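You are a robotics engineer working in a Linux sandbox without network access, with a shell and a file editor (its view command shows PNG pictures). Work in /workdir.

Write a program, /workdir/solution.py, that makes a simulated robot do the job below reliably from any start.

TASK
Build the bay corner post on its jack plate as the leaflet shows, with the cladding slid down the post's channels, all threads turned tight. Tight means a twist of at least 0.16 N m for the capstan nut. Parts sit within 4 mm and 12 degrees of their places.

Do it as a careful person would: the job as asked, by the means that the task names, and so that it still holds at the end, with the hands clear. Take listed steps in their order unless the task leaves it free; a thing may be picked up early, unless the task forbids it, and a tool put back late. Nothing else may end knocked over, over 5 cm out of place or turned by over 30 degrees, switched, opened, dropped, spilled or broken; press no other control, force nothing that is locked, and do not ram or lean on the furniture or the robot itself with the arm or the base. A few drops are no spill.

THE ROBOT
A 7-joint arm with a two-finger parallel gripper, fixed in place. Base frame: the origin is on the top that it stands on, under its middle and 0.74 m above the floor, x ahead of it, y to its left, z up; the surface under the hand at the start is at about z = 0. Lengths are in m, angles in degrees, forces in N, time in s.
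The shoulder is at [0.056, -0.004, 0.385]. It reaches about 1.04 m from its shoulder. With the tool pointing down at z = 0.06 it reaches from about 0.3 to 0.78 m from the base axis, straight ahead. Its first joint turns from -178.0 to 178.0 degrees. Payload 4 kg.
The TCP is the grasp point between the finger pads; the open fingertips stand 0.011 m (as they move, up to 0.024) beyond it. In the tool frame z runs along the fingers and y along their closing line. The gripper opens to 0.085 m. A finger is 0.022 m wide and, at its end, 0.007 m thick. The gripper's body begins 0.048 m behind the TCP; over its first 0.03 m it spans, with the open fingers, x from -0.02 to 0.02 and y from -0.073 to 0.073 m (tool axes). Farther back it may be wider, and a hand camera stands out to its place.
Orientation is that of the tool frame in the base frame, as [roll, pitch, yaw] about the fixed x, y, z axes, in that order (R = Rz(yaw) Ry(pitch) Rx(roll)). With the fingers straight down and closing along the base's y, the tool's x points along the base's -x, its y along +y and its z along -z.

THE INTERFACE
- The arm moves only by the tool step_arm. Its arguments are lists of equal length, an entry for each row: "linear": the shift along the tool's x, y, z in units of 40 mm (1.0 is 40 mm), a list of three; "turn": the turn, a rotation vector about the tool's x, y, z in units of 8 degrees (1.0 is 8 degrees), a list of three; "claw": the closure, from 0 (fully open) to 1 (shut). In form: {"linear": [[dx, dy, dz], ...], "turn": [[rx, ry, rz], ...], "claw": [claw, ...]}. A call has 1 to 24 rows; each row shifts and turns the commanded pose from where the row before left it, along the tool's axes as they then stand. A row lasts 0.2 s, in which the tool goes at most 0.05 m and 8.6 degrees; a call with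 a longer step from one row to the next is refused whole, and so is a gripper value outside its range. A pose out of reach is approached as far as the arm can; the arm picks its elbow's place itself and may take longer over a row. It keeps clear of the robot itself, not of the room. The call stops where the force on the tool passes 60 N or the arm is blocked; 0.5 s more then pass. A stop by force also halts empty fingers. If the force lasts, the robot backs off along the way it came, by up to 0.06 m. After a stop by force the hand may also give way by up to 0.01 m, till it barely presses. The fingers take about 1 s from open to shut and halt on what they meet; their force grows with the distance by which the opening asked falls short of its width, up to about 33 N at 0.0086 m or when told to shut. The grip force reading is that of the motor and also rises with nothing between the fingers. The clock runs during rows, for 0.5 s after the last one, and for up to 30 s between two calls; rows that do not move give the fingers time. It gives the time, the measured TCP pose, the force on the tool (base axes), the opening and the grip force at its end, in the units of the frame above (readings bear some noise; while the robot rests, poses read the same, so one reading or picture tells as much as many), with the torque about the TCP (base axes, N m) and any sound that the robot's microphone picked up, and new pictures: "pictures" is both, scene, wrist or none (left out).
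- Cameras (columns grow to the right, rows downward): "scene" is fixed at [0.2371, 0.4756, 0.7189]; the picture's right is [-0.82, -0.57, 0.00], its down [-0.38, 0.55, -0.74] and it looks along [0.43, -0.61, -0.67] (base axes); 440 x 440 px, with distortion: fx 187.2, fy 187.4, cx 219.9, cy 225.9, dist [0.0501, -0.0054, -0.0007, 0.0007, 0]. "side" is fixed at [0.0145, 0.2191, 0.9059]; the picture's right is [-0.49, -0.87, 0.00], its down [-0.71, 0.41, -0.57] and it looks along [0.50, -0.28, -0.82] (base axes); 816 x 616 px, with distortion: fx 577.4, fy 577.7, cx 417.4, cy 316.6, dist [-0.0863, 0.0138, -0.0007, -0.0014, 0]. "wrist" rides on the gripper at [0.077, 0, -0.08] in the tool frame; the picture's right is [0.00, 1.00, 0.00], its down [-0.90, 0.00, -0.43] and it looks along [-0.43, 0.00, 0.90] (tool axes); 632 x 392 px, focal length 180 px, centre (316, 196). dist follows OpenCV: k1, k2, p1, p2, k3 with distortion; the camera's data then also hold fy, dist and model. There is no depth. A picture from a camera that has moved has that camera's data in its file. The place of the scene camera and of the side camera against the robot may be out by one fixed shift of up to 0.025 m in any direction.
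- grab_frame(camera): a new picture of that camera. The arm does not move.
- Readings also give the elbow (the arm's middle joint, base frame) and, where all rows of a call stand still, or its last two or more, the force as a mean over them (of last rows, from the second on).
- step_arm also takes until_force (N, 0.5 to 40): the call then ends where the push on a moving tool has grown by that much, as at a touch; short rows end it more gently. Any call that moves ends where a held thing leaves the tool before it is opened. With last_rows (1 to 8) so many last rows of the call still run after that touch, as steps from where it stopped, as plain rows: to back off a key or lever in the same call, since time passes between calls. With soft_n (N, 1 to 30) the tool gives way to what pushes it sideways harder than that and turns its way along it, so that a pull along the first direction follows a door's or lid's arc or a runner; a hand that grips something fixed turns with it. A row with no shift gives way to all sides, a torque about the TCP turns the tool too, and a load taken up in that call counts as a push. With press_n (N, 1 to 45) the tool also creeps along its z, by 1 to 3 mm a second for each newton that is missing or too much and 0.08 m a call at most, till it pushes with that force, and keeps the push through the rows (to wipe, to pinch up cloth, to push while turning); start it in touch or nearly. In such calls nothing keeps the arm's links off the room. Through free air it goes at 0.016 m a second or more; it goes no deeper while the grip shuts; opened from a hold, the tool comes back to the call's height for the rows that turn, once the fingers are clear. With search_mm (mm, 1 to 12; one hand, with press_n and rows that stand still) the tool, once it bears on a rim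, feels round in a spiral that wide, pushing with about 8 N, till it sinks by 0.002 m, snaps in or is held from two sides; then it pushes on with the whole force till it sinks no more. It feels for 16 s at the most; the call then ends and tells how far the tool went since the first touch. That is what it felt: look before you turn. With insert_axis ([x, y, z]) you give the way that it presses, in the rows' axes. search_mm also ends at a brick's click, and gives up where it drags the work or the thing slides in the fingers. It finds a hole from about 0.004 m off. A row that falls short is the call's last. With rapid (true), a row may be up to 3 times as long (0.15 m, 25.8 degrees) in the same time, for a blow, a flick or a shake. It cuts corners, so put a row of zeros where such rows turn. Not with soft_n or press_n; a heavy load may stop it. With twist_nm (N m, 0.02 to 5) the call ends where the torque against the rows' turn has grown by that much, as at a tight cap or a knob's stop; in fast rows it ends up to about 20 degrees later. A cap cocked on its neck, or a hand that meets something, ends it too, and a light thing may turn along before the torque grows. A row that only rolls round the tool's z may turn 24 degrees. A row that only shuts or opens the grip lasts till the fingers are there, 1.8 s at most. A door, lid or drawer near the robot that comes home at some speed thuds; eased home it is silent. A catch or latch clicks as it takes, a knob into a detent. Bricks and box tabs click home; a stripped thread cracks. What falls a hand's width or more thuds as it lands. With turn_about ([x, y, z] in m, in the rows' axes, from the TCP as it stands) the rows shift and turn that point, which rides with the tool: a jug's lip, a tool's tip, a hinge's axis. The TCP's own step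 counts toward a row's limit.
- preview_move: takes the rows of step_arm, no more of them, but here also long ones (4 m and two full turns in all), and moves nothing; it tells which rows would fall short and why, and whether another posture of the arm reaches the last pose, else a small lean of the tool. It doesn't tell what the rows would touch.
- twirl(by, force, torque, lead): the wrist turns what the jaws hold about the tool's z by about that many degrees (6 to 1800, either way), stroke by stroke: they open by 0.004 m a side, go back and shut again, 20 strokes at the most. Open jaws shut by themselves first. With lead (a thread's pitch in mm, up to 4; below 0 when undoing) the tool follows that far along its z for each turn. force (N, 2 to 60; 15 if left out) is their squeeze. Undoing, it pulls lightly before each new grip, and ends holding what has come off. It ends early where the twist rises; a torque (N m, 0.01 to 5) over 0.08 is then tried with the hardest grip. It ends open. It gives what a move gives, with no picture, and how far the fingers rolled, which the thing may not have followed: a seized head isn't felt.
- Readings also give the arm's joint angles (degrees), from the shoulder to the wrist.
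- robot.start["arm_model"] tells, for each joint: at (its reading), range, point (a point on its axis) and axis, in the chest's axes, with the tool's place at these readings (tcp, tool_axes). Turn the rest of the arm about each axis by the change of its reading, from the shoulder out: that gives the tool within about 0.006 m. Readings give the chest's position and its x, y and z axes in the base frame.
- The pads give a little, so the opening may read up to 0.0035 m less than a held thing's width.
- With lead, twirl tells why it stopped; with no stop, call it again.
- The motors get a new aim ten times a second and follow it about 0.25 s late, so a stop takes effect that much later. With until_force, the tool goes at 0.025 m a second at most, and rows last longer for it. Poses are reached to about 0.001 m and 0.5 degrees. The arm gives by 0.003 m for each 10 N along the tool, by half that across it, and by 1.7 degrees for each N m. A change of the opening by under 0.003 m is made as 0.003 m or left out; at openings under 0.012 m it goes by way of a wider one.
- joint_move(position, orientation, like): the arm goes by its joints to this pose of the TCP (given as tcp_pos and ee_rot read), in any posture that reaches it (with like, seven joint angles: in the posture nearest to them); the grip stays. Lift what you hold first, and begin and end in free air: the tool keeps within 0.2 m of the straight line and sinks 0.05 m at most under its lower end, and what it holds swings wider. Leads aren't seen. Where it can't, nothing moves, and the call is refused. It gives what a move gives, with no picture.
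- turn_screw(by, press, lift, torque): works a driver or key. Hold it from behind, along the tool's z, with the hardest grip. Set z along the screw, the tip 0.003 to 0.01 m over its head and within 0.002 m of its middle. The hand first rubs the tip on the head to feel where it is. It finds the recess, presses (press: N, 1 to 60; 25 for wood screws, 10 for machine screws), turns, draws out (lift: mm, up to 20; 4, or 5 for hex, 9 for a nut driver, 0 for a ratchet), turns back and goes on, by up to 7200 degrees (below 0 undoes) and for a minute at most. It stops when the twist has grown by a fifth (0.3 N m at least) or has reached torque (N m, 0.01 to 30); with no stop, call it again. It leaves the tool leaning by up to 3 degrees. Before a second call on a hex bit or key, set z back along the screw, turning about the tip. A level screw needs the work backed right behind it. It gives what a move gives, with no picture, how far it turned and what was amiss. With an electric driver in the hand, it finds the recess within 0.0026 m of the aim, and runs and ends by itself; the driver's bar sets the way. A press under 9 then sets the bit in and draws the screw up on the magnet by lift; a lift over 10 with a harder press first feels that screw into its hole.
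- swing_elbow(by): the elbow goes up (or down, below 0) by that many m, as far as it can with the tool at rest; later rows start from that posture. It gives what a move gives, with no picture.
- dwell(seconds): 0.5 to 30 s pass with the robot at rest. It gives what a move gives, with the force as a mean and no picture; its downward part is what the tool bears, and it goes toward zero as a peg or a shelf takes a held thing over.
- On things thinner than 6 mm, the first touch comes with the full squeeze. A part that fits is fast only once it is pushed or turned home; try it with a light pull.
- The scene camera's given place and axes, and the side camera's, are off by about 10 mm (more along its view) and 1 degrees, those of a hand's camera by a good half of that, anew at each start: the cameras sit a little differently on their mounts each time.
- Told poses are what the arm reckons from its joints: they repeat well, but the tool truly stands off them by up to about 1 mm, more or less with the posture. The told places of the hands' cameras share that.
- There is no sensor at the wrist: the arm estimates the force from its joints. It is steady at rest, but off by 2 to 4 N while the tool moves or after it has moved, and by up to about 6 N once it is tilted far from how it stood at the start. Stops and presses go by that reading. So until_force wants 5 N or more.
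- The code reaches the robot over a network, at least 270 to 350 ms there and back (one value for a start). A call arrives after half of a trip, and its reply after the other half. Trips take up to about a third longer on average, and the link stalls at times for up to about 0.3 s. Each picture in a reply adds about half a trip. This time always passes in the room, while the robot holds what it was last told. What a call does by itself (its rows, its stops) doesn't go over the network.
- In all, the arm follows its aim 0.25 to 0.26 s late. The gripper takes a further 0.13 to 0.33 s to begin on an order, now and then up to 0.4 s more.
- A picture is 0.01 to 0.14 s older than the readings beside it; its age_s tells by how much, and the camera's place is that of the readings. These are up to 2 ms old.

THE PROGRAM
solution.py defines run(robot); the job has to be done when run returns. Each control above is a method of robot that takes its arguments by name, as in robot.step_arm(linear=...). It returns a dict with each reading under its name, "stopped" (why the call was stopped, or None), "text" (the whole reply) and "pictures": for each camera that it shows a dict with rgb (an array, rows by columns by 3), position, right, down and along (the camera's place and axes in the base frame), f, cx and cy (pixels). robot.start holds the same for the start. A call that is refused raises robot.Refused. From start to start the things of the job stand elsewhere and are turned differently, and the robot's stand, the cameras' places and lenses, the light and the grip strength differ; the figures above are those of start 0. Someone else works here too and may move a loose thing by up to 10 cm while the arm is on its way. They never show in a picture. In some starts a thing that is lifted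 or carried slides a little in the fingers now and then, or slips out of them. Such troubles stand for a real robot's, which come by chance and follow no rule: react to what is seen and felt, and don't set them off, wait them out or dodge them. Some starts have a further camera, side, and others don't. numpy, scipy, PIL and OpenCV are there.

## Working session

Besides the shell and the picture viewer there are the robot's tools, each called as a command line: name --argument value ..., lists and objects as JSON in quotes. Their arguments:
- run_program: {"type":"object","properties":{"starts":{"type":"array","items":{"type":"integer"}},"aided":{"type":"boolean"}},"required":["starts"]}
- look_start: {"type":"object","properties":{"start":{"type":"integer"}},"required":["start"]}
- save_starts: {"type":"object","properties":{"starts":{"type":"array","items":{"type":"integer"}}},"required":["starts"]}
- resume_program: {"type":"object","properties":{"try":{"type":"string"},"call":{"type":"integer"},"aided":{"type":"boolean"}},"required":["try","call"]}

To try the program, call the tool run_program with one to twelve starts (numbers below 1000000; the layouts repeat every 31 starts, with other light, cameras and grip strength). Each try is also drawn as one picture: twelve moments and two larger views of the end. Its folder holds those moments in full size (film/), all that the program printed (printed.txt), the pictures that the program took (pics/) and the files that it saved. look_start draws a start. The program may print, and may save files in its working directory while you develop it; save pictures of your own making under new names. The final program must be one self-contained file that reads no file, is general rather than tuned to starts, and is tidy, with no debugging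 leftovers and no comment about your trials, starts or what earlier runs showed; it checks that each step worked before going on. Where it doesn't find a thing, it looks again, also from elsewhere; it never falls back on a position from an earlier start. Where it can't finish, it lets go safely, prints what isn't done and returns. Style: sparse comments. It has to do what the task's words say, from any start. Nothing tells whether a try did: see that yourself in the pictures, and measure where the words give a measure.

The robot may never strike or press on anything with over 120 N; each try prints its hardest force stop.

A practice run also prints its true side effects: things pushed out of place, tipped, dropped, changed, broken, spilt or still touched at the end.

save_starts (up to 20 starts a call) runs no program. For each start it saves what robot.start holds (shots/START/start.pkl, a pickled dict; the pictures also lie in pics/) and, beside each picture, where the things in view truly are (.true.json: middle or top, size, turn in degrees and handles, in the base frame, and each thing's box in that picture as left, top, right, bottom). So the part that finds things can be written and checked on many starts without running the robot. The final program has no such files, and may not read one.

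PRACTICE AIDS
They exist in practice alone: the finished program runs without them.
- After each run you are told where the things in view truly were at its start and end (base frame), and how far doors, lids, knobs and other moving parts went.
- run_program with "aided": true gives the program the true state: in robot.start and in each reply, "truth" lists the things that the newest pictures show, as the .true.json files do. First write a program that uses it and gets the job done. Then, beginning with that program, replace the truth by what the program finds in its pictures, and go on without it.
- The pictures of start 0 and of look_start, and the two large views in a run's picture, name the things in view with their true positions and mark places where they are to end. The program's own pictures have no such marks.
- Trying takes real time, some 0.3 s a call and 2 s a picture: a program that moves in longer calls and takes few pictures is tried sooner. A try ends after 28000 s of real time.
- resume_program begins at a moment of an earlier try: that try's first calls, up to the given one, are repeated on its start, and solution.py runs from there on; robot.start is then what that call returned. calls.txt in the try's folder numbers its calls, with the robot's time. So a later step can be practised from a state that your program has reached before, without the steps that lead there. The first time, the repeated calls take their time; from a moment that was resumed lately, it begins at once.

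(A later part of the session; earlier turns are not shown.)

```bash
cd /workdir; cat src/d_eye.py src/e_finder.py
```

```text
# ---------------------------------------------------------------- camera

NOMINAL_MOUNT = frame([0.0768, 0.0, -0.0805], rot([0, -25.49, 0]) @ rot_z(90))


def sample(image, uv, how=cv2.INTER_LINEAR):
    uv = uv.astype(np.float32)
    return cv2.remap(image, uv[..., 0], uv[..., 1], how)


def gradients(image):
    return [cv2.Scharr(image, -1, dx, 1 - dx, scale=1 / 32) for dx in (1, 0)]


def edge_field(gx, gy, grain):
    """Cosine and sine of twice the gradient's direction, fading where it is weak."""
    xx, yy, xy = (np.einsum("ijk,ijk->ij", a, b) for a, b in ((gx, gx), (gy, gy), (gx, gy)))
    return np.dstack([xx - yy, 2 * xy]) / (xx + yy + (3 * grain + 1.5) ** 2)[..., None]


class View:
    """A wrist picture with the tool's pose and what the hand hides in it."""

    def __init__(self, picture, gap):
        self.rgb = cv2.GaussianBlur(picture["rgb"].astype(np.float32), (0, 0), 0.6)
        self.f, self.centre = picture["f"], np.array([picture["cx"], picture["cy"]]) - 0.5
        self.size = np.array(self.rgb.shape[1::-1])
        axes = np.array([picture[k] for k in ("right", "down", "along")]).T
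        self.tool = frame(picture["position"], rot(rotvec(axes))) @ inv(NOMINAL_MOUNT)
        self.hand = hand_shape(round(gap / MM), False)
        self.gx, self.gy = gradients(self.rgb)
        self.grain = max(0.5, float(np.median(norm(self.gx[:len(self.gx) // 2]))))
        self.field = edge_field(self.gx, self.gy, self.grain)
        self.mask = None, None

    def clear(self, mount):
        """1 where the picture shows the room, 0 on the hand and at the border."""
        if self.mask[0] is not mount:
            uv = np.dstack(np.meshgrid(*(np.arange(3.5, n, 8) for n in self.size)))
            rays = np.dstack([(uv - self.centre) / self.f, np.ones(uv.shape[:2])]).reshape(-1, 3)
            hand = self.hand.hides(apply(mount, rays * 0.3), mount[:3, 3], 0.004).reshape(uv.shape[:2])
            clear = cv2.resize(np.float32(~hand), tuple(self.size.tolist()))
            self.mask = mount, np.pad(clear[3:-3, 3:-3], 3)
        return self.mask[1]

    def pixels(self, points):
        return self.centre + self.f * points[..., :2] / np.maximum(points[..., 2:], 1e-3)

    def edges(self, uv, normal, reach):
        """Along each normal: the offset of the likeliest edge, its weight and its signed contrast."""
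        offsets = np.arange(-reach - 0.5, reach + 0.51, 0.25)
        at = uv[:, None] + normal[:, None] * offsets[:, None]
        slope = (sample(self.gx, at, cv2.INTER_CUBIC) * normal[:, None, :1]
                 + sample(self.gy, at, cv2.INTER_CUBIC) * normal[:, None, 1:])
        g = norm(slope)
        inner = g[:, 2:-2]
        merit = ((inner >= g[:, 1:-3]) & (inner > g[:, 3:-1])) * np.sqrt(inner) * np.exp(-0.7 * (offsets[2:-2] / reach) ** 2)
        rows, k = np.arange(len(uv)), merit.argmax(1) + 2
        low, top, high = g[rows, k - 2], g[rows, k], g[rows, k + 2]
        offset = offsets[k] + np.clip(0.25 * (high - low) / np.maximum(2 * top - low - high, 1e-6), -0.25, 0.25)
        weight = (merit.max(1) > 0) * top**2 / (top**2 + (4 * self.grain + 2) ** 2)
        contrast = slope[rows, k].sum(1) / (sample(self.rgb, at[rows, k][:, None])[:, 0].sum(1) + 10)
        return offset, weight, np.clip(3 * contrast, -1, 1)


class Sight:
    """The edge points of a shape that one view can see."""

    def __init__(self, view, camera, shape, pose, others=()):
        self.view, self.shape = view, shape
        T = inv(camera) @ pose
        uv = view.pixels(apply(T, shape.points))
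        along = view.pixels(apply(T, shape.points + shape.tangents * MM)) - uv
        keep = np.nonzero(np.all((uv > 4) & (uv < view.size - 5), axis=1) & (apply(T, shape.points)[:, 2] > 0.02)
                          & (norm(along) > 0.2 * view.f * MM / norm(apply(T, shape.middle))))[0]
        blockers = [(shape, pose, -0.0001), (view.hand, view.tool, 0.0015)]
        for blocker, where, grow in blockers + [(t.shape, t.pose, -0.0001) for t in others]:
            if len(keep):
                local = inv(where)
                keep = keep[~blocker.hides(apply(local @ pose, shape.points[keep]), apply(local, camera[:3, 3]), grow)]
        self.points, self.tangents = shape.points[keep], shape.tangents[keep]

    def __len__(self):
        return len(self.points)

    def project(self, T):
        uv = self.view.pixels(apply(T, self.points))
        along = self.view.pixels(apply(T, self.points + self.tangents * MM)) - uv
        return uv, along[:, ::-1] * [-1, 1] / (norm(along)[:, None] + 1e-9)

    def match(self, T, reach):
        uv, self.normal = self.project(T)
        offset, self.weight, self.contrast = self.view.edges(uv, self.normal, reach)
        self.found = uv + self.normal * offset[:, None]

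    def misses(self, T, bleed):
        """Pixels from the found edges; bright faces bleed a little over their outline."""
        return ((self.view.pixels(apply(T, self.points)) - self.found) * self.normal).sum(1) - bleed * self.contrast


def adjust(sights, place, sigma, reaches):
    """Robust least squares on edges. place(x) gives the shape's pose in each camera; x has the prior 0 +- sigma."""
    sigma = np.r_[sigma, 0.2]
    x = np.zeros(len(sigma))

    def misses(x):
        return np.concatenate([s.misses(T, x[-1] - 0.1) for s, T in zip(sights, place(x))])

    for reach in reaches:
        for s, T in zip(sights, place(x)):
            s.match(T, reach)
        weight = np.concatenate([s.weight for s in sights])
        r = misses(x)
        J = np.array([(misses(x + 0.01 * e) - r) / 0.01 for e in np.eye(len(x))]).T
        dx = np.zeros(len(x))
        for _ in range(5):
            w = weight / (1 + ((r + J @ dx) / (0.3 * reach)) ** 2) ** 2 / 0.5**2
            H = J.T @ (J * w[:, None]) + np.diag(sigma**-2.0)
            dx = -np.linalg.solve(H, J.T @ (w * r) + x / sigma**2)
        x = x + dx
    return x, np.mean(weight * np.exp(-(misses(x) / 0.6) ** 2))


class Eye:
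    def __init__(self):
        self.mount = NOMINAL_MOUNT

    def camera(self, view):
        return view.tool @ self.mount

    def sights(self, shape, pose, views, others):
        sights = [Sight(v, self.camera(v), shape, pose, others) for v in views]
        return [s for s in sights if len(s) >= 12]

    def fit(self, shape, pose, views, sigma, others=(), reaches=(3, 2, 1.5, 1.2, 1.2), pivot=None):
        """The pose that suits the views best, and the share of its edges that were found. sigma is in base axes."""
        sights = self.sights(shape, pose, views, others)
        if not sights:
            return pose, 0.0
        pivot = frame(apply(pose, shape.middle) if pivot is None else pivot)
        cameras = [inv(self.camera(s.view)) for s in sights]

        def moved(x):
            return pivot @ nudge(x) @ inv(pivot) @ pose

        x, quality = adjust(sights, lambda x: [c @ moved(x) for c in cameras], sigma, reaches)
        return moved(x), quality

    def search(self, shape, poses, views, span, step, others=(), axes=((1, 0, 0), (0, 1, 0))):
        """Tries each pose on a grid of shifts; gives the best placing and its score."""
        ticks = np.arange(-round(span / step), round(span / step) + 1) * step
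        shifts = np.array(list(itertools.product(ticks, ticks))) @ np.array(axes, float)
        best = (poses[0], -1.0)
        for pose in poses:
            total, count = np.zeros(len(shifts)), 0
            for s in self.sights(shape, pose, views, others):
                T = inv(self.camera(s.view))
                every = slice(None, None, 1 + len(s) // 160)
                normal = s.project(T @ pose)[1][every]
                points = apply(T @ pose, s.points[every]).astype(np.float32)
                field = sample(s.view.field, s.view.pixels(points + (shifts @ T[:3, :3].T).astype(np.float32)[:, None]))
                total += field[..., 0] @ (normal[:, 0] ** 2 - normal[:, 1] ** 2) + field[..., 1] @ (2 * normal.prod(1))
                count += len(normal)
            if count and total.max() / (count + 20) > best[1]:
                best = (shifted(pose, shifts[total.argmax()]), total.max() / (count + 20))
        return best

    def calibrate(self, plate, views, others=()):
        """Finds how the camera sits on the hand, from views of the plate at several headings and heights."""
        seen = []
        for view in views:
            turns = [spun(plate.pose, a) for a in (-4, -2, 0, 2, 4)]
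            pose, _ = self.search(plate.shape, turns, [view], 0.024, 0.0015, others)
            pose, quality = self.fit(plate.shape, pose, [view], [5, 5, 8, 1, 1, 3], others, (4, 3, 2, 1.5, 1.2))
            if quality > 0.3:
                seen.append((view, inv(self.camera(view)) @ pose))
        if len(seen) < 4:
            return False

        def place(x):
            pose = plate.pose @ nudge([x[6], x[7], 0, 0, 0, x[8]])
            return [inv(v.tool @ nudge(x[9 + 6 * i:]) @ NOMINAL_MOUNT @ nudge(x)) @ pose for i, (v, _) in enumerate(seen)]

        def corners(poses):
            return np.concatenate([v.pixels(apply(T, plate.shape.corners[:8])).ravel() for (v, _), T in zip(seen, poses)])

        sigma = np.r_[8, 8, 8, 1, 1, 1, 20, 20, 5, np.tile([0.2, 0.2, 0.3, 0.03, 0.03, 0.03], len(seen))]
        x = np.zeros(len(sigma))
        for _ in range(3):
            r = corners(place(x)) - corners([T for _, T in seen])
            J = np.array([(corners(place(x + 0.01 * e)) - corners(place(x))) / 0.01 for e in np.eye(len(x))]).T
            x -= np.linalg.solve(J.T @ J / 0.3**2 + np.diag(sigma**-2.0), J.T @ r / 0.3**2 + x / sigma**2)
        sights = [Sight(v, v.tool @ NOMINAL_MOUNT @ nudge(x), plate.shape, v.tool @ NOMINAL_MOUNT @ nudge(x) @ T, others)
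                  for v, T in seen]
        x[9:] = 0
        dx, quality = adjust(sights, lambda d: place(x + d[:-1]), sigma, (2, 1.5, 1.2, 1.2))
        x += dx[:-1]
        if quality > 0.45:
            self.mount = NOMINAL_MOUNT @ nudge(x)
            plate.pose = plate.pose @ nudge([x[6], x[7], 0, 0, 0, x[8]])
        return quality > 0.45




# ---------------------------------------------------------------- finding things

# Which side of a profile is down when it lies on the bench, as a heading in its own frame.
LYING = {"post": (0, 45), "adaptor": (0, 90, 180, 160), "cover": (0, 225)}
# Logarithms of red over green, blue over green and brightness, against the bench's: lowest and highest.
COLOURS = {"foot": ((0.4, 3), (-1, 1), (-3, 3)), "head": ((-1, 0), (0.12, 2), (-3, 3)),
           "nut": ((0.1, 1), (-3, -0.1), (-3, 3)), "washer": ((-0.05, 0.2), (-0.03, 0.2), (-3, 0)),
           "cover": ((-0.05, 0.2), (-0.05, 0.2), (-3, -0.1)), "post": ((0.04, 0.25), (-0.1, 0.15), (-0.7, 3)),
           "adaptor": ((0.05, 0.25), (-0.1, 0.15), (-0.3, 3))}
FLAT, ASKEW = [3, 3, 0.3, 0.05, 0.05, 4], [4, 4, 4, 5, 5, 5]


def rests(kind, lying=False):
    """The ways a part can rest on the bench, with its middle over the origin."""
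    shape = SHAPES[kind]
    for R in [np.eye(3)] + [rot([0, 90, 0]) @ rot_z(-down) for down in LYING.get(kind, ()) if lying]:
        yield frame([*-(R @ shape.middle)[:2], -(shape.corners @ R[2]).min()], R)


class Chart:
    """Edge directions on level planes over a patch of the bench, pooled over several views."""

    def __init__(self, eye, views, origin, half_x, half_y, cell=0.002):
        self.eye, self.views, self.origin, self.cell = eye, views, origin, cell
        xs, ys = (np.arange(-half, half, cell) for half in (half_x, half_y))
        self.cells = np.dstack([*np.meshgrid(xs, ys), np.zeros((len(ys), len(xs)))]).astype(np.float32)
        self.layers = {}

    def layer(self, z):
        if z not in self.layers:
            total, weights = 0, 0.3
            for view in self.views:
                T = (inv(self.eye.camera(view)) @ raised(self.origin, z)).astype(np.float32)
                points = apply(T, self.cells)
                uv = view.pixels(points)
                weight = sample(view.clear(self.eye.mount), uv) * np.minimum(1.5, 0.16 / (points**2).sum(2))
                total = total + edge_field(*gradients(sample(view.rgb, uv)), view.grain) * weight[..., None]
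                weights = weights + weight[..., None]
            self.layers[z] = cv2.GaussianBlur((total / weights).astype(np.float32), (0, 0), 0.6)
        return self.layers[z]

    def score(self, shape, pose, top):
        points, tangents = apply(pose, shape.points[top]), shape.tangents[top] @ pose[:3, :3].T
        double = -(tangents[:, 0] + 1j * tangents[:, 1]) ** 2
        reach = int(shape.radius / self.cell) + 2
        column, row = (np.round(points[:, :2] / self.cell).astype(int) + reach).T
        levels = np.round(points[:, 2] / 0.004)
        score = 0
        for level in np.unique(levels):
            kernel, here = np.zeros((2 * reach + 1,) * 2, complex), levels == level
            np.add.at(kernel, (row[here], column[here]), double[here])
            for channel, part in zip(cv2.split(self.layer(level * 0.004)), (kernel.real, kernel.imag)):
                score = score + cv2.filter2D(channel, -1, part, borderType=cv2.BORDER_CONSTANT)
        return score / len(points)

    def propose(self, kind, rest, count, taken=(), yaws=None):
        """The likeliest places for a part that rests in this way, away from the things in taken."""
        shape = SHAPES[kind]
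        up = rest[2, :3]
        top = (np.abs(shape.tangents @ up) < 0.1) & ~shape.hides(shape.points + up * 0.0025, up * 9, 0.0005)
        period = PERIOD[kind] if tilt(rest) < 45 else 360
        poses = [frame(R=rot_z(yaw)) @ rest for yaw in yaws or range(0, max(period, 1), 5)]
        best, which = np.full(self.cells.shape[:2], -1.0), np.zeros(self.cells.shape[:2], int)
        for i, pose in enumerate(poses):
            score = self.score(shape, pose, top)
            which[score > best] = i
            best = np.maximum(best, score)
        for thing in taken:
            middles = apply(inv(thing.pose) @ self.origin, self.cells + UP * apply(rest, shape.middle)[2])
            best[thing.shape.distance(middles.reshape(-1, 3)).reshape(best.shape) < 0.008] = -1
        for _ in range(count):
            peak = np.unravel_index(best.argmax(), best.shape)
            yield best[peak], self.origin @ shifted(poses[which[peak]], self.cells[peak])
            best[norm(self.cells - self.cells[peak]) < 7 * self.cell] = -1


def tint(eye, thing, views, others):
    """A thing's colour against the bench's, as in COLOURS."""
    basis = np.array([[1, -1, 0], [0, -1, 1], [1 / 3] * 3]).T
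    ring = np.array([polar(r, a) for r in (0.07, 0.1, 0.13) for a in range(0, 360, 15)]) + thing.middle * [1, 1, 0]

    def colours(view, points, blockers):
        camera = eye.camera(view)
        uv = view.pixels(apply(inv(camera), points))[None]
        keep = sample(view.clear(eye.mount), uv)[0] > 0.9
        for blocker in blockers:
            keep &= ~blocker.hides(points, camera[:3, 3])
        return np.log(sample(view.rgb, uv)[0][keep] + 8) @ basis

    pairs = [(colours(v, apply(thing.pose, thing.shape.core), others), colours(v, ring, others + [thing])) for v in views]
    tints = [np.median(own, axis=0) - np.median(bench, axis=0) for own, bench in pairs if min(len(own), len(bench)) >= 5]
    return np.median(tints, axis=0) if tints else np.zeros(3)


def best_views(eye, thing, views, others, count=4):
    """The views that show the thing largest and most completely."""
    def distance(view):
        return norm(eye.camera(view)[:3, 3] - thing.middle)

    def worth(view):
        return len(Sight(view, eye.camera(view), thing.shape, thing.pose, others)) / distance(view)

    return sorted(sorted(views, key=distance)[:2 * count], key=worth)[-count:]


def judge(eye, kind, pose, views, others, sigma=FLAT, reaches=(2.5, 2, 1.5, 1.2, 1.2)):
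    """Fits a part to the views. Gives how well its edges and its colour agree, up to 1, and the pose."""
    thing = Thing(kind, pose)
    views = best_views(eye, thing, views, others)
    thing.pose, quality = eye.fit(thing.shape, pose, views, sigma, others, reaches)
    score = eye.search(thing.shape, [thing.pose], views, 0, 1, others)[1]
    colour, (low, high) = tint(eye, thing, views, others), np.transpose(COLOURS[kind])
    off = np.maximum(0, np.maximum(low - colour, colour - high)) / [0.08, 0.08, 0.3]
    return (quality + score) / 2 * np.exp(-off @ off), thing.pose


def ranked(pairs):
    return sorted(pairs, key=lambda pair: -pair[0])
```

```bash
cd /workdir; cat src/f_mover.py src/g_survey.py
```

```text
# ---------------------------------------------------------------- moving among things

class Mover:
    OVERHEAD = 0.14

    def __init__(self, robot):
        self.robot, self.arm, self.eye = robot, Arm(robot), Eye()
        self.kin = self.arm.kin
        self.fixed, self.loose, self.built = [Thing("stand", frame())], [], []
        self.bench, self.overhead = None, 0.34
        self.held, self.grip, self.width = None, None, 0.0

    def others(self, *skip):
        return [t for t in self.fixed + self.loose + self.built if t is not self.held and t not in skip]

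    def bodies(self, T, gap=None):
        hand = hand_shape(round((self.arm.gap if gap is None else gap) / MM))
        return [(hand, T)] + ([(self.held.shape, T @ self.grip)] if self.held else [])

    def lowest(self, T):
        return min(apply(pose, shape.corners)[:, 2].min() for shape, pose in self.bodies(T))

    def room(self, T, gap=None, skip=(), q=None):
        """How far the hand, its load and the forearm stay from everything else."""
        things, bodies = self.others(*skip), self.bodies(T, gap)
        room = min(t.distance(*body) for t in things for body in bodies)
        if q is not None:
            elbow, wrist = self.kin.forward(q)[1][[3, 5]]
            limb = np.r_[np.linspace(elbow, wrist, 8), np.linspace(wrist, apply(T, [0, 0, -0.22]), 3)]
            room = min([room, limb[:, 2].min() - 0.075, self.from_walls(limb) - 0.075]
                       + [t.shape.distance(apply(inv(t.pose), limb)).min() - 0.075 for t in things[1:]])
        return min(room, self.from_walls(apply(T, bodies[0][0].corners)))

    def from_walls(self, points):
        if self.bench is None:
            return np.inf
        x, y, _ = apply(inv(self.bench), points).T
        return min(x.min() + 0.63, 0.44 - y.max())

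    def ladder(self, T, height):
        """Poses from T upwards till the lowest point has this height, or as far as the arm reaches by drawing in."""
        rise = max(0.0, height - self.lowest(T))
        out = T[:3, 3] - self.kin.HAND * T[:3, 2] - self.kin.shoulder
        inward = polar(0.01 if norm(out) < 0.45 else -0.01, bearing(out))
        poses, steps = [T], 0
        for h in np.linspace(0, rise, 1 + int(np.ceil(rise / 0.02 - 0.05)))[1:]:
            while self.kin.solve(shifted(T, UP * h + inward * steps)) is None:
                steps += 1
                if steps > 150 * h:
                    return poses
            poses.append(shifted(T, UP * h + inward * steps))
        return poses

    def sweep(self, q0, q1):
        return np.linspace(q0, q1, 2 + int(np.max(np.abs(q1 - q0) * [3, 3, 2, 3, 1, 1.5, 0.6]) / 12))

    def route(self, T):
        """The way up, the joint angles to swing to, and the way down to T."""
        arm = self.arm
        for height in self.overhead + np.arange(0.005, 0.3, 0.03):
            up, down = self.ladder(arm.aim, height), self.ladder(T, height)
            start, end = arm.joints if len(up) < 3 else self.kin.solve(up[-1]), self.kin.solve(down[-1])
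            if end is None:
                break
            path = ((self.kin.forward(q)[0], q) for q in self.sweep(start, end)[1:])
            if all(self.lowest(P) > self.overhead - 0.01 and self.room(P, q=q) > 0.015 for P, q in path):
                return up, end, down[::-1]
        raise Trouble("there is no free way for the arm")

    def travel(self, T):
        """Goes to T over everything that stands on the bench."""
        arm = self.arm
        up, end, down = self.route(T)
        self.go(*up[1:])
        hops = np.linspace(arm.joints, end, 2 + int(np.max(np.abs(end - arm.joints)[:4]) / 65))
        for before, q in zip(hops, hops[1:]):
            P = down[0] if np.allclose(q, end) else self.kin.forward(q)[0]
            try:
                arm.swing(P, q)
            except self.robot.Refused:
                self.go(*[self.kin.forward(k)[0] for k in self.sweep(before, q)[1:-1]], P)
            self.check_move()
        if apart(arm.pose, down[0])[0] > 0.01:
            raise Trouble("the arm did not get there")
        self.go(*down[1:])

    def go(self, *poses, step=0.03):
        if poses:
            self.arm.follow([P for A, B in zip((self.arm.aim,) + poses, poses) for P in between(A, B, step)])
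            self.check_move()

    def check_move(self, touch=False):
        arm, part = self.arm, self.held
        if part:
            part.pose = arm.pose @ self.grip
            if "left the tool" in (arm.stopped or "") or arm.gap < self.width - 0.006:
                self.held = None
                raise Lost(part, "slipped out of the fingers")
        if arm.stopped and not touch:
            raise Trouble("the arm was stopped: " + arm.stopped)

    def lower(self, T, force, step=0.006):
        """Goes straight to T unless it touches something on the way; False if it did."""
        self.arm.line(T, step, until_force=force)
        self.check_move(touch=True)
        return not self.arm.stopped

    def rise(self):
        self.go(*self.ladder(self.arm.aim, self.overhead + 0.005)[1:])

    def picture(self):
        return View(self.robot.grab_frame(camera="wrist")["pictures"]["wrist"], self.arm.gap)

    def look_at(self, point, heading, distance, aside=0.0, leans=(12, 0, 24, -12, 36, -24, 48, -36, 60)):
        """A list with one view of the point, clear of the fingers; empty if the arm can't get one."""
        ray = rot([0, aside, 0]) @ [0, -0.2, 1]
        for lean, turn in itertools.product(leans, (0, 20, -20)):
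            T = hand_pose([0, 0, 0], heading + turn, lean)
            T = shifted(T, point - apply(T @ NOMINAL_MOUNT, ray / norm(ray) * distance))
            T = raised(T, max(0.0, self.overhead + 0.005 - self.lowest(T)))
            q = self.kin.solve(T)
            if q is not None and abs(q[2]) < 15 and self.room(T, q=q) > 0.04:
                try:
                    self.route(T)
                except Trouble:
                    continue
                self.travel(T)
                return [self.picture()]
        return []


# ---------------------------------------------------------------- surveying the bench

class Surveyor(Mover):
    SURE, LIKELY, FAINT = 0.5, 0.38, 0.22

    def survey(self, parts):
        self.arm.open_to(0.085)
        self.rise()
        views = self.find_plate()
        self.find_leaflet(views)
        self.overhead = self.OVERHEAD
        views += self.calibrate()
        self.find_leaflet(views)
        views += self.scan(0.02)
        self.seek_all(sorted(parts, key=lambda p: list(COLOURS).index(p.kind)), views)

    def find_plate(self):
        for azimuth in (15, -35, 60, -80):
            centre = polar(0.44, azimuth)
            views = (self.look_at(centre, azimuth - 90, 0.52) + self.look_at(centre, azimuth, 0.52)
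                     + self.look_at(polar(0.74, azimuth), azimuth, 0.58, leans=(40, 50)))
            found = ranked(pair for view in views for pair in
                           Chart(self.eye, [view], frame(centre), 0.42, 0.46).propose("plate", next(rests("plate")), 1))
            if found and found[0][0] > 0.35:
                self.plate = Thing("plate", found[0][1])
                self.fixed.append(self.plate)
                return views
        raise Trouble("the jack plate was not found")

    def find_leaflet(self, views):
        """The leaflet stands behind the plate, and so tells which way round the post is built."""
        shape, centre = SHAPES["leaflet"], self.plate.pose[:3, 3]
        for turn in (90, -90, 180, None):
            found = []
            for side in range(0, 360, 90):
                bench = spun(self.plate.pose, side)
                chart = Chart(self.eye, views, bench @ frame([0, 0.33, 0]), 0.42, 0.2, 0.005)
                pose = next(chart.propose("leaflet", next(rests("leaflet")), 1, yaws=range(-20, 21, 2)))[1]
                fits = ranked(self.eye.search(shape, [pose], [view], 0.04, 0.004)[::-1] for view in views)
                found.append((np.mean([score for score, _ in fits[:(len(fits) + 1) // 2]]), bench, fits[0][1]))
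            best, second = ranked(found)[:2]
            if best[0] > max(0.55, second[0] + 0.1):
                self.bench = self.plate.pose = best[1]
                pose = self.eye.fit(shape, best[2], views, [8, 8, 0.5, 0.1, 0.1, 2], reaches=(5, 3, 2, 1.5))[0]
                self.fixed[2:] = [Thing("leaflet", pose)]
                return
            if turn is not None:
                views += self.look_at(centre, bearing(centre) + turn, 0.55)
        raise Trouble("the leaflet was not found")

    def calibrate(self):
        centre, views = self.plate.pose[:3, 3], []
        for shift in (0, 30, -30):
            for turn, aside in ((-140, 25), (-70, -25), (0, 0), (70, 25), (140, -25)):
                views += self.look_at(centre, bearing(centre) + turn + shift, 0.26, aside)
            if self.eye.calibrate(self.plate, views):
                return views
        raise Trouble("the camera could not be calibrated")

    def scan(self, y, across=0):
        views = []
        for x in np.linspace(-0.38, 0.38, 5):
            point = apply(self.bench, [x, y, 0])
            heading = bearing(self.bench[:3, 0]) + across
            views += self.look_at(point, bearing(point) + wrap(heading - bearing(point), 180), 0.42)
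        return views

    def look_round(self, point, distance):
        point = point * [1, 1, 0] + UP * 0.03
        return [view for turn, aside in ((-60, 20), (0, 0), (60, -20), (120, 20))
                for view in self.look_at(point, bearing(point) + turn, distance, aside)]

    def candidates(self, kind, chart, lying, count):
        others = self.others()
        return ranked(judge(self.eye, kind, pose, chart.views, others)
                      for rest in rests(kind, lying) for _, pose in chart.propose(kind, rest, count, others))

    def inspect(self, kind, point):
        """The best match for a part about this point, however it lies, from close views."""
        views, others = self.look_round(point, 0.24), self.others()
        if not views:
            return 0.0, None
        chart = Chart(self.eye, views, frame(point * [1, 1, 0]), 0.11, 0.11)
        found = self.candidates(kind, chart, True, 2)
        if found[0][0] < 0.65:
            guesses = [pose for _, pose in found[:4]] + [pose for rest in rests(kind, True) for lift in (0.008, 0.02)
                                                          for _, pose in chart.propose(kind, raised(rest, lift), 1)]
            for guess in guesses:
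                merit, pose = judge(self.eye, kind, guess, views, others, ASKEW, (6, 4, 3, 2, 1.5, 1.2, 1.2))
                if min(t.distance(SHAPES[kind], pose) for t in others) > -0.004:
                    found.append((merit - 0.04, pose))
        return ranked(found)[0]

    def seek(self, part, chart, lying):
        """Looks for a part on the chart, and makes sure of doubtful finds from close by."""
        tried = []
        for merit, pose in self.candidates(part.kind, chart, lying, 3 if lying else 6):
            point = apply(pose, part.shape.middle)
            if merit < self.FAINT or len(tried) == 2:
                break
            if lying or merit < self.SURE:
                if any(norm(point - p) < 0.05 for p in tried):
                    continue
                tried.append(point)
                merit, pose = self.inspect(part.kind, point)
            if merit > self.LIKELY:
                part.pose = pose
                self.loose.append(part)
                return True
        return False

    def seek_all(self, parts, views):
        for y, across, lying in ((None, 0, False), (0.14, 90, False), (-0.2, 0, True), (0.05, 90, True)):
            if y is not None:
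                views = views + self.scan(y, across)
            chart = Chart(self.eye, views, self.bench @ frame([0, -0.02, 0]), 0.64, 0.42)
            parts = [part for part in parts if not self.seek(part, chart, lying)]
            if not parts:
                return
        raise Trouble("not found: " + ", ".join(part.kind for part in parts))

    def confirm(self, part, views, span=0.006):
        """Updates a part's place from the views; False if it isn't there."""
        others, turns = self.others(part), (0, -4, 4) if PERIOD[part.kind] else (0,)
        views = best_views(self.eye, part, views, others)
        poses = [swung(part.pose, part.middle, UP * turn) for turn in turns]
        pose = self.eye.search(part.shape, poses, views, span, 0.001, others)[0]
        merit, pose = judge(self.eye, part.kind, pose, views, others)
        if merit > 0.3:
            part.pose = pose
        return merit > 0.3

    def in_plain_sight(self, part, view):
        camera = self.eye.camera(view)
        points = apply(part.pose, part.shape.core)
        clear = sample(view.clear(self.eye.mount), view.pixels(apply(inv(camera), points))[None])[0] > 0.9
        for other in self.others(part) + [self.held] * bool(self.held):
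            clear &= ~other.hides(points, camera[:3, 3])
        return clear.mean() > 0.95 and norm(camera[:3, 3] - part.middle) < 0.36

    def strays(self, views, *skip):
        """The loose parts that these views should show, but don't."""
        seen = [(p, [v for v in views if self.in_plain_sight(p, v)]) for p in self.loose if p not in (self.held, *skip)]
        return [part for part, showing in seen if showing and not self.confirm(part, showing)]

    def refind(self, part):
        """Finds a part that was moved or has fallen, and any others that went with it."""
        self.arm.open_to(self.arm.gap + 0.01 if self.arm.gap > 0.01 else 0.06)
        self.rise()
        self.arm.open_to(0.085)
        point = part.middle
        self.loose.remove(part)
        views = self.look_round(point, 0.33)
        missing = [part] + self.strays(views)
        self.loose = [p for p in self.loose if p not in missing]
        chart = Chart(self.eye, views, frame(point * [1, 1, 0]), 0.27, 0.27)
        missing = [p for p in missing if not (views and self.seek(p, chart, True))]
        if missing:
            self.seek_all(missing, views + self.scan(0.02))
```

```bash
cd /workdir; cat src/h_planner.py
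```

```text
# ---------------------------------------------------------------- choosing grasps

Grasp = namedtuple("Grasp", "pose width lean seats")

# In mm: the height of the grasp, how far up the pads it lies, and the lowest place for the fingertips.
GRIP_HEIGHTS = {"nut": (9, 6, 3), "washer": (4.5, 3, 1.5), "foot": (15, 8, 7), "head": (32, 7, 25),
                "post": (95, 16, 0), "cover": (97, 14, 0), "adaptor": (97, 14, 0)}
# x, y, heading, width, and how far the pads may reach past (x, y) along the heading.
PINCHES = {"nut": [(0, 0, h, 44, 99) for h in range(0, 180, 15)],
           "washer": [(0, 0, h, 36, 99) for h in range(0, 180, 15)],
           "head": [(0, 0, h, 33.6, 99) for h in range(0, 180, 15)],
           "foot": [(0, 0, 0, 33, 99), (0, 0, 90, 33, 99)],
           "post": [(0, 0, 0, 54, 99), (0, 0, 90, 54, 99), (0, 0, 45, 56.5, 99), (0, 0, 135, 56.5, 99)],
           "cover": [(27.5, 5.25, 180, 64.5, 13.5), (5.25, 27.5, 270, 64.5, 13.5),
                     (32.5, -20, 90, 10, 9.5), (-20, 32.5, 0, 10, 9.5)],
           "adaptor": [(37, 0, 180, 54, 8), (35.25, 20, 270, 15.5, 9.5), (35.25, -20, 90, 15.5, 9.5)]}
# In mm: the height at which a part meets what it goes onto, and that at which it comes to rest.
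SEAT_HEIGHTS = {"nut": (59, 26), "washer": (59, 32), "foot": (59, 40), "post": (70, 45), "cover": (155, 45),
                "adaptor": (155, 45), "head": (155, 137)}


def pad_outline(width):
    reach = finger_reach(width)
    return np.array([[x, 0, reach - d] for d in np.arange(0, 0.04, 0.002) for x in (-0.011, 0.011)])


def pinch_pose(kind, pinch, lean, deeper):
    """The tool's pose in a part's frame."""
    x, y, heading, width, bound = pinch
    height, depth, floor = GRIP_HEIGHTS[kind]
    spot, outline = np.array([x, y, height - deeper]) * MM, pad_outline(width * MM)
    corner = -0.009 * np.clip(lean / 45, -1, 1) if floor else 0
    T = hand_pose([0, 0, 0], heading, lean)
    T = shifted(T, spot - apply(T, [corner, 0, outline[0, 2] - depth * MM]))
    T = raised(T, max(0, floor * MM - apply(T, outline)[:, 2].min()))
    pad = apply(T, outline)
    past = (pad[pad[:, 2] < 0.112] - spot) @ polar(1, heading)
    return shifted(T, -polar(max(0, past.max() - bound * MM), heading))


@lru_cache(None)
def grasps(kind):
    """All grasps of a part; those marked with seats will also do for putting it in place."""
    part, tall, found = Thing(kind, frame()), kind in LYING, []
    leans = range(-70, 71, 10) if tall else range(-50, 51, 10)
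    for pinch, lean, deeper, turn in itertools.product(PINCHES[kind], leans, (0, 22), (0, 180)):
        T, width = spun(pinch_pose(kind, pinch, lean, deeper), turn), pinch[3]
        if deeper and not (tall and abs(lean) >= 30):
            continue
        if min(part.distance(hand_shape(round(width) + gap), T) for gap in (3, 16)) > 0.0005:
            seats = (abs(lean) <= (0 if kind == "nut" else 30) and not deeper and width > 20
                     and not (turn and PERIOD[kind] == 360) and not (kind == "post" and pinch[2] % 90))
            found.append(Grasp(T, width * MM, abs(lean) - deeper / 2, seats))
    return found


def either_end(part):
    """A profile's pose, and for one that lies also the same with its ends exchanged."""
    if tilt(part.pose) < 45:
        return [part.pose]
    return [part.pose, part.pose @ swung(frame(), [0, 0, 0.055], polar(180, 45 if part.kind == "cover" else 0))]


class Planner(Surveyor):
    def base(self, part):
        kind = {"nut": "plate", "washer": "plate", "foot": "plate", "post": "foot"}.get(part.kind, "post")
        return next(t for t in self.fixed + self.built if t.kind == kind)

    def seat(self, part, turn):
        """Where a part comes to rest, at this turn against the bench."""
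        base, yaw = self.base(part).pose, bearing(self.bench[:3, 0])
        yaw += wrap(bearing(base[:3, 0]) - yaw, 90) + turn
        return frame([*base[:2, 3], SEAT_HEIGHTS[part.kind][1] * MM], rot_z(yaw))

    def turns(self, part):
        if part.kind == "adaptor":
            taken = [bearing((inv(self.bench) @ t.pose)[:3, 0]) for t in self.built if t.kind == "adaptor"]
            return [turn for turn in (0, 90) if all(abs(turn - other) > 45 for other in taken)]
        return [180] if part.kind == "cover" else range(0, 360, PERIOD[part.kind] or 30)

    def strain(self, T):
        """How awkward a pose is for the arm; infinite out of reach."""
        q = self.kin.solve(T)
        return np.inf if q is None else abs(q[6]) / 180 + abs(q[2]) / 20 + max(0, 35 - q[3]) / 10

    def way_in(self, T, gap, part, skip=()):
        """The least room on the way down to T; negative if the hand would brush the part itself."""
        poses = self.ladder(T, self.overhead + 0.005)
        hand = hand_shape(round(gap / MM))
        if self.lowest(poses[-1]) < self.overhead or (part and min(part.distance(hand, P) for P in poses) < 0):
            return -1.0
        return min(self.room(P, gap, [part, *skip], self.kin.solve(P) if P is T else None) for P in poses)

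    def reaches(self, part, seating):
        """The grasps that the arm can reach, easiest first: cost, the part's pose and the grasp."""
        found = []
        for pose, grasp in itertools.product(either_end(part), grasps(part.kind)):
            T = pose @ grasp.pose
            if T[2, 2] > -0.3 or abs(T[2, 1]) > 0.45 or (seating and not grasp.seats):
                continue
            upward = UP - T[2, 1] * T[:3, 1]
            lack = max(0, 0.0015 - apply(T, pad_outline(grasp.width))[:, 2].min() + abs(T[2, 1]) * grasp.width / 2)
            T = shifted(T, upward / upward[2] * lack)
            cost = (grasp.lean + 180 - tilt(T)) / 16 + self.strain(T)
            clear = apply(T, hand_shape(round(grasp.width / MM) + 16).corners)[:, 2].min() > 0.0005
            if np.isfinite(cost) and clear and lack < 0.018:
                found.append((cost, pose, grasp._replace(pose=inv(pose) @ T)))
        return sorted(found, key=lambda option: option[0])

    def best_pick(self, part, seating, play, onward):
        """The cheapest free grasp for which onward(grasp) gives a cost and a goal."""
        best, skip = (np.inf, None), self.built if part.pose[2, 3] > 0.025 else ()
        for cost, pose, grasp in self.reaches(part, seating):
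            if cost > best[0]:
                break
            room = self.way_in(pose @ grasp.pose, grasp.width + play, part, skip)
            if room > play / 4:
                extra, goal = onward(grasp)
                cost += extra + max(0, 0.015 - room) * 200
                if cost < best[0]:
                    best = (cost, (pose, grasp, play, goal))
        return best[1]

    def best_seat(self, part, grasp):
        gap, stroke = grasp.width + 0.01, np.subtract(*SEAT_HEIGHTS[part.kind]) * MM + 0.03
        seats = {turn: self.seat(part, turn) @ grasp.pose for turn in self.turns(part)}
        for cost, turn in sorted((max(self.strain(T), self.strain(raised(T, stroke))), t) for t, T in seats.items()):
            if (np.isfinite(cost) and self.way_in(seats[turn], gap, None, self.built + [part, self.plate]) > 0.005
                    and all(t.distance(hand_shape(round(gap / MM)), seats[turn]) > 0 for t in self.built)):
                return cost, turn
        return np.inf, None

    def free_spots(self, part):
        """Places on the bench within easy reach and with room around them, best first."""
        spots = np.array([polar(r, a, 0.003) for r in (0.38, 0.45, 0.52, 0.59) for a in range(-70, 71, 7)])
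        x, y, _ = apply(inv(self.bench), spots).T
        room = np.min([t.shape.distance(apply(inv(t.pose), spots)) for t in self.others(part)], axis=0)
        worth = np.minimum(room, 0.12) - 0.03 * norm(spots - part.middle) - 0.1 * np.abs(norm(spots) - 0.48)
        good = (room > 0.06) & (np.abs(x) < 0.5) & (y > -0.26) & (y < 0.12) & (np.hypot(x, y) > 0.17)
        return [spots[i] * [1, 1, 0] for i in np.argsort(-worth) if good[i]][:4]

    def best_stand(self, part, grasp):
        """Where to stand a part so that it can be taken again for seating."""
        again = [g for g in grasps(part.kind) if g.seats and g.lean == 0][:4]
        for spot in self.free_spots(part):
            poses = [frame(spot, rot_z(yaw)) @ frame(-part.shape.middle * [1, 1, 0]) for yaw in range(0, 360, 20)]
            costs = [self.strain(P @ grasp.pose) + min(self.strain(P @ g.pose) for g in again) for P in poses]
            for i in np.argsort(costs)[:6]:
                T = poses[i] @ grasp.pose
                if (np.isfinite(costs[i]) and self.way_in(T, grasp.width + 0.016, None, [part]) > 0.012
                        and apply(T, hand_shape(round(grasp.width / MM) + 16).corners)[:, 2].min() > 0.0005):
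                    return costs[i], poses[i]
        return np.inf, None

    def plan_seating(self, part):
        return self.best_pick(part, True, 0.016, lambda grasp: self.best_seat(part, grasp))

    def plan_shifting(self, part):
        return (self.best_pick(part, False, 0.016, lambda grasp: self.best_stand(part, grasp))
                or self.best_pick(part, False, 0.008, lambda grasp: self.best_stand(part, grasp)))

    def in_the_way(self, part):
        """Loose parts on the plate, or where the hand sweeps as it turns the nut."""
        seat, hand = self.seat(part, 0), hand_shape(70)
        sweep = [(part.shape, seat)]
        if part.kind == "nut":
            sweep += [(hand, raised(spun(seat, a), -0.012) @ pinch_pose("nut", PINCHES["nut"][0], 0, 0))
                      for a in range(0, 360, 15)]
        return [t for t in self.loose if t is not part and min(t.distance(*body) for body in sweep) < 0.005]
```

```bash
cd /workdir; cat src/i_job.py; cat dev/build.sh dev/dbg.py dev/trace.py
```

```text
# ---------------------------------------------------------------- the job

ORDER = ("nut", "washer", "foot", "post", "cover", "adaptor", "adaptor", "head")


class Job(Planner):
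    def pick(self, part, pose, grasp, play):
        arm, part.pose = self.arm, pose
        arm.open_to(grasp.width + play)
        self.travel(self.ladder(part.pose @ grasp.pose, self.overhead + 0.005)[-1])
        for height in (part.corners[:, 2].max() + 0.012, 0):
            view = self.picture()
            if not self.confirm(part, [view], 0.012):
                raise Lost(part, "has moved")
            for stray in self.strays([view], part):
                if norm(stray.middle - part.middle) < 0.25:
                    raise Lost(stray, "has moved")
            way = [P for P in self.ladder(part.pose @ grasp.pose, self.lowest(arm.aim)) if self.lowest(P) > height]
            self.go(*way[::-1] if height else ())
        if not self.lower(part.pose @ grasp.pose, 10, 0.01):
            raise Lost(part, "is not free to be gripped")
        if not self.confirm(part, [self.picture()]):
            raise Lost(part, "has moved")
        arm.settle(part.pose @ grasp.pose)
        arm.open_to(0)
        if abs(arm.gap + 0.001 - grasp.width) > 0.004:
            raise Lost(part, "is not between the fingers")
        self.held, self.grip, self.width = part, inv(arm.pose) @ part.pose, grasp.width

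    def check_grip(self, view):
        """Measures how the held part sits in the fingers, where it may have slid or swung."""
        part, tool, others = self.held, view.tool, self.others()
        pads, pose = apply(tool, [0, 0, 0.008]), tool @ self.grip

        def fit(guess):
            return self.eye.fit(part.shape, guess, [view], [2, 2, 1.5, 1.5, 1.5, 1.5], others, pivot=pads)[::-1]

        slid = ranked(self.eye.search(part.shape, [swung(pose, pads, tool[:3, 1] * swing)], [view], 0.014, 0.001,
                                      others, (tool[:3, 0], tool[:3, 2]))[::-1] for swing in range(-24, 25, 2))
        quality, pose = fit(pose)
        quality, pose = ranked([(quality + 0.03, pose)] + [fit(guess) for _, guess in slid[:3]])[0]
        if quality > 0.35:
            part.pose, self.grip = pose, inv(tool) @ pose

    def release(self):
        self.arm.open_to(self.width + 0.01)
        self.held = None

    def stand(self, part, pose):
        """Stands the held part on the bench."""
        self.travel(self.ladder(pose @ inv(self.grip), self.overhead + 0.005)[-1])
        self.check_grip(self.picture())
        self.go(*self.ladder(raised(pose, 0.015) @ inv(self.grip), self.lowest(self.arm.aim))[::-1])
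        self.check_grip(self.picture())
        self.go(raised(pose, 0.008) @ inv(self.grip))
        self.lower(raised(pose, -0.002) @ inv(self.grip), 6, 0.002)
        part.pose = pose
        self.release()
        self.rise()

    def align(self, part, turn, offset):
        """Brings the held part just over its seat, judging both from the same pictures."""
        arm, base = self.arm, self.base(part)
        mouth, rest = np.array(SEAT_HEIGHTS[part.kind]) * MM

        def aim(height):
            return raised(self.seat(part, turn) @ frame(offset), mouth + height - rest) @ inv(self.grip)

        for height in (0.012, 0.004):
            view = self.picture()
            self.check_grip(view)
            others = self.others(base) + [part]
            guess = self.eye.search(base.shape, [base.pose], [view], 0.002, 0.0005, others)[0]
            pose, quality = self.eye.fit(base.shape, guess, [view], [1.5, 1.5, 0.3, 0.05, 0.05, 1.5], others)
            if quality > 0.35:
                base.pose = pose
            self.go(aim(height))
            arm.settle(aim(height), self.grip[:3, 3])

    def insert(self, part, turn):
        """Lowers the held part onto its seat; False if it won't go."""
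        arm = self.arm
        mouth, rest = np.array(SEAT_HEIGHTS[part.kind]) * MM
        outward = np.array({"cover": [1, 1, 0], "adaptor": [1, 0, 0]}.get(part.kind, [0, 0, 0]))
        self.travel(raised(self.seat(part, turn), mouth + 0.025 - rest) @ inv(self.grip))
        for x, y in ((0, 0), (0.8, 0), (-0.8, 0), (0, 1), (0, -1)):
            self.align(part, turn, (0.6 * outward + [x, y, 0]) * MM)
            for force in (8, 12, 16, 20):
                self.lower(raised(arm.aim, rest - 0.003 - (arm.aim @ self.grip)[2, 3]), force, 0.005)
                self.check_grip(self.picture())
                if part.pose[2, 3] < rest + 0.002:
                    return True
                if force > 8 and part.pose[2, 3] > mouth - 0.008:
                    break
            self.go(raised(arm.aim, mouth + 0.015 - part.pose[2, 3]), step=0.015)
        return False

    def screw(self, nut):
        """Runs the nut down the stud till it is tight."""
        arm, top = self.arm, self.arm.pose[2, 3]
        for _ in range(10):
            arm.read(self.robot.twirl(by=720, force=20, torque=0.3, lead=2.0))
            if "torque asked for" in (arm.stopped or ""):
                nut.pose = raised(nut.pose, arm.pose[2, 3] - top)
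                return
        raise Trouble("the nut does not come tight")

    def is_seated(self, part, turn):
        """Looks at the part that was just let go, and notes its place."""
        seat, others = self.seat(part, turn), self.others(part)
        if part.kind == "nut":
            seat[2, 3] = 0.014
        self.go(raised(self.arm.aim, 0.04))
        views = [self.picture()]
        self.rise()
        for heading in (90, -90, None):
            guess = self.eye.search(part.shape, [part.pose, seat], views, 0.003, 0.001, others)[0]
            pose, quality = self.eye.fit(part.shape, guess, views, [2, 2, 2, 0.5, 0.5, 2], others)
            shift, spin = apart(pose, seat)
            if quality > 0.3:
                part.pose = pose
                if shift < 0.003 and (spin < 8 or not PERIOD[part.kind]):
                    return True
            if heading is not None:
                views += self.look_at(part.middle, bearing(part.middle) + heading, 0.2, 20)
        if quality <= 0.3:
            raise Lost(part, "is not on its seat")
        return False

    def shift(self, parts):
        """Stands the first of these parts that can be moved in a better place."""
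        for part in parts:
            plan = self.plan_shifting(part)
            if plan:
                self.pick(part, *plan[:3])
                return self.stand(part, plan[3])
        raise Trouble(f"the {parts[0].kind} cannot be gripped")

    def put_back(self):
        part = self.held
        pose = self.best_stand(part, Grasp(inv(self.grip), self.width, 0, False))[1]
        self.stand(part, self.came_from if pose is None else pose)

    def attempt(self, part):
        """Seats the part, or else does what makes that possible. True once it is seated."""
        blockers = self.in_the_way(part)
        plan = None if blockers else self.plan_seating(part)
        if not plan:
            near = sorted((t for t in self.loose if norm(t.middle - part.middle) < 0.16),
                          key=lambda t: norm(t.middle - part.middle))
            self.shift(blockers or near)
            return False
        self.pick(part, *plan[:3])
        self.came_from = part.pose
        if not self.insert(part, plan[3]):
            self.put_back()
            return False
        self.release()
        if part.kind == "nut":
            self.screw(part)
        return self.is_seated(part, plan[3])

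    def install(self, part):
        for _ in range(12):
            try:
                if self.attempt(part):
                    self.loose.remove(part)
                    self.built.append(part)
                    return
            except Lost as lost:
                print(f"{lost}; looking for it")
                self.refind(lost.part)
        raise Trouble(f"the {part.kind} would not go into place")

    def withdraw(self):
        if self.held:
            self.put_back()
        self.arm.open_to(self.arm.gap + 0.01)
        self.go(*self.ladder(self.arm.aim, 0.24)[1:])


def run(robot):
    job, parts = Job(robot), [Thing(kind) for kind in ORDER]
    try:
        job.survey(parts)
        for part in parts:
            job.install(part)
        print("The post is built.")
    except (Trouble, robot.Refused) as trouble:
        print(f"Stopped: {trouble}. Not fitted:", ", ".join(p.kind for p in parts if p not in job.built))
    try:
        job.withdraw()
    except (Trouble, robot.Refused) as trouble:
        print(f"Could not withdraw: {trouble}")
#!/bin/bash
# usage: build.sh extra files...
cd /workdir; cat src/[a-z]_*.py > solution.py; for f in "$@"; do cat dev/$f >> solution.py; done; python3 -c "import ast;ast.parse(open('/workdir/solution.py').read())"
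import pickle, time
np.set_printoptions(precision=2,suppress=True,linewidth=220)
class Spy:
    def __init__(s,r): s.r=r; s.start=r.start; s.Refused=r.Refused; s.log=[('start',{},r.start)]; s.n=0
    def __getattr__(s,k):
        def f(**kw):
            s.n+=1
            try: o=getattr(s.r,k)(**kw)
            except s.Refused as e: s.log.append((k,kw,str(e))); print('REFUSED',k,kw,e); raise
            s.log.append((k,kw,o))
            return o
        return f
    def save(s): pickle.dump(s.log,open('log.pkl','wb'))
def show(a,tag=''):
    o=a.reply
    extra=[l for l in o['text'].split('\n') if l.split(':')[0] not in ('time','tcp_pos','ee_rot','wrist_force','wrist_torque','finger_gap','grasp_force','joint angles','elbow',"joints allow a turn about the tool's z of",'chest position','chest axes')]
    print('#%d'%a.robot.n,tag,'t',o['time'],'p',np.array(o['tcp_pos'])*1000,'F',o['wrist_force'],'T',o['wrist_torque'],'gap',o['finger_gap'],o['grasp_force'],'q3,7',o['joint angles'][2],o['joint angles'][6],extra or '')
def ps(T): return '%s tilt %s yaw %.2f'%(T[:3,3]*1000,np.degrees(T[:2,2]),bearing(T[:3,0]))
NAMES={'jack plate':'plate','capstan nut':'nut','thrust washer':'washer','post foot':'foot','corner post':'post','corner cover':'cover','frame adaptor':'adaptor','post head':'head','leaflet':'leaflet'}
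def true_things(truth):
    out=[]
    for t in truth:
        k=NAMES.get(t['name'])
        if k is None: continue
        m=SHAPES[k].middle
        out.append(Thing(k,frame([*t['centre'][:2],t['foot_top_z'][0]],rot_z(t['yaw']))@frame([-m[0],-m[1],0])))
    return out

def quiet():
    import sys
    sys.stdout=open('dbg.txt','w',buffering=1)

_run=run; _print=print
def _log(*a): _print(*a,file=_F)
def _wrap(cls,name,fmt):
    f=getattr(cls,name)
    def g(s,*a,**k):
        try: r=f(s,*a,**k)
        except Exception as e:
            _log('#%d'%_R.n,name,'RAISED',repr(e)); raise
        t=fmt(s,r,*a,**k)
        if t is not None: _log('#%d'%_R.n,name,t)
        return r
    setattr(cls,name,g)
def _rel(s,T): return ps(inv(s.bench)@T)
def _plan(s,r,p): return p.kind+(' none' if not r else ' lean %d w %d play %d goal %s'%(r[1].lean,r[1].width*1000,r[2]*1000,r[3] if np.ndim(r[3])==0 else _rel(s,r[3])))
def _arm(s): o=s.arm.reply; return 't %.0f z %.1f F %s gap %.1f stop %s'%(o['time'],o['tcp_pos'][2]*1000,o['wrist_force'],o['finger_gap']*1000,s.arm.stopped)
_wrap(Eye,'calibrate',lambda s,r,*a:'%s %s'%(r,ps(inv(NOMINAL_MOUNT)@s.mount)))
_wrap(Eye,'fit',lambda s,r,shape,pose,views,sigma,*a,**k:None if sigma[0] not in (1.5,2) or 'pivot' in k else '   %s q%.2f d %s %s'%([n for n in SHAPES if SHAPES[n] is shape][0],r[1],(apply(r[0],shape.middle)-apply(pose,shape.middle))*1000,rotvec(r[0][:3,:3]@pose[:3,:3].T)))
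_wrap(Job,'find_leaflet',lambda s,r,v:'%d views %s'%(len(v),_rel(s,s.fixed[2].pose)))
_wrap(Job,'candidates',lambda s,r,k,c,l,n:'%s %s %s'%(k,np.array([m for m,_ in r[:4]]),_rel(s,r[0][1])))
_wrap(Job,'inspect',lambda s,r,k,p:'%s %.2f %s'%(k,r[0],r[1] is not None and _rel(s,r[1])))
_cg=Job.check_grip
def _cg2(s,v):
    global _Q
    _Q=[]; g=s.grip; _cg(s,v); d=inv(g)@s.grip
    _log('#%d'%_R.n,'   grip',s.held.kind,np.array(_Q),'d',(apply(s.grip,s.held.shape.middle)-apply(g,s.held.shape.middle))*1000,g[:3,:3]@rotvec(d[:3,:3]))
Job.check_grip=_cg2; _Q=[]
_wrap(Eye,'fit',lambda s,r,*a,**k:_Q.append(r[1]))
_j=judge
def judge(*a,**k):
    global _M
    r=_j(*a,**k); _M=r[0]; return r
_wrap(Job,'confirm',lambda s,r,p,v,*a:None if r and _M>.5 else '  %s %s m%.2f'%(p.kind,r,_M))
_wrap(Job,'plan_seating',_plan); _wrap(Job,'plan_shifting',_plan)
_wrap(Job,'pick',lambda s,r,p,*a:p.kind+' '+_arm(s))
_wrap(Job,'lower',lambda s,r,T,f,*a:None if f==10 and r else '  %d %s'%(f,_arm(s)))
_wrap(Job,'insert',lambda s,r,p,t:'%s %s %s'%(p.kind,r,_rel(s,p.pose)))
_wrap(Job,'screw',lambda s,r,p:_rel(s,p.pose)+' '+_arm(s))
_wrap(Job,'is_seated',lambda s,r,p,t:'%s %s %s'%(p.kind,r,_rel(s,p.pose)))
_wrap(Job,'stand',lambda s,r,p,*a:p.kind)
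_wrap(Job,'refind',lambda s,r,p:p.kind+' '+_rel(s,p.pose))
def print(*a,**k): _log('PRINT',*a); _print('#%d'%_R.n,*a,**k)
def run(robot):
    global _F,_R
    _F=open('dbg.txt','w',buffering=1); _R=Spy(robot)
    try: _run(_R)
    except Exception:
        import traceback; _log(traceback.format_exc()); raise
    finally: _R.save()
```

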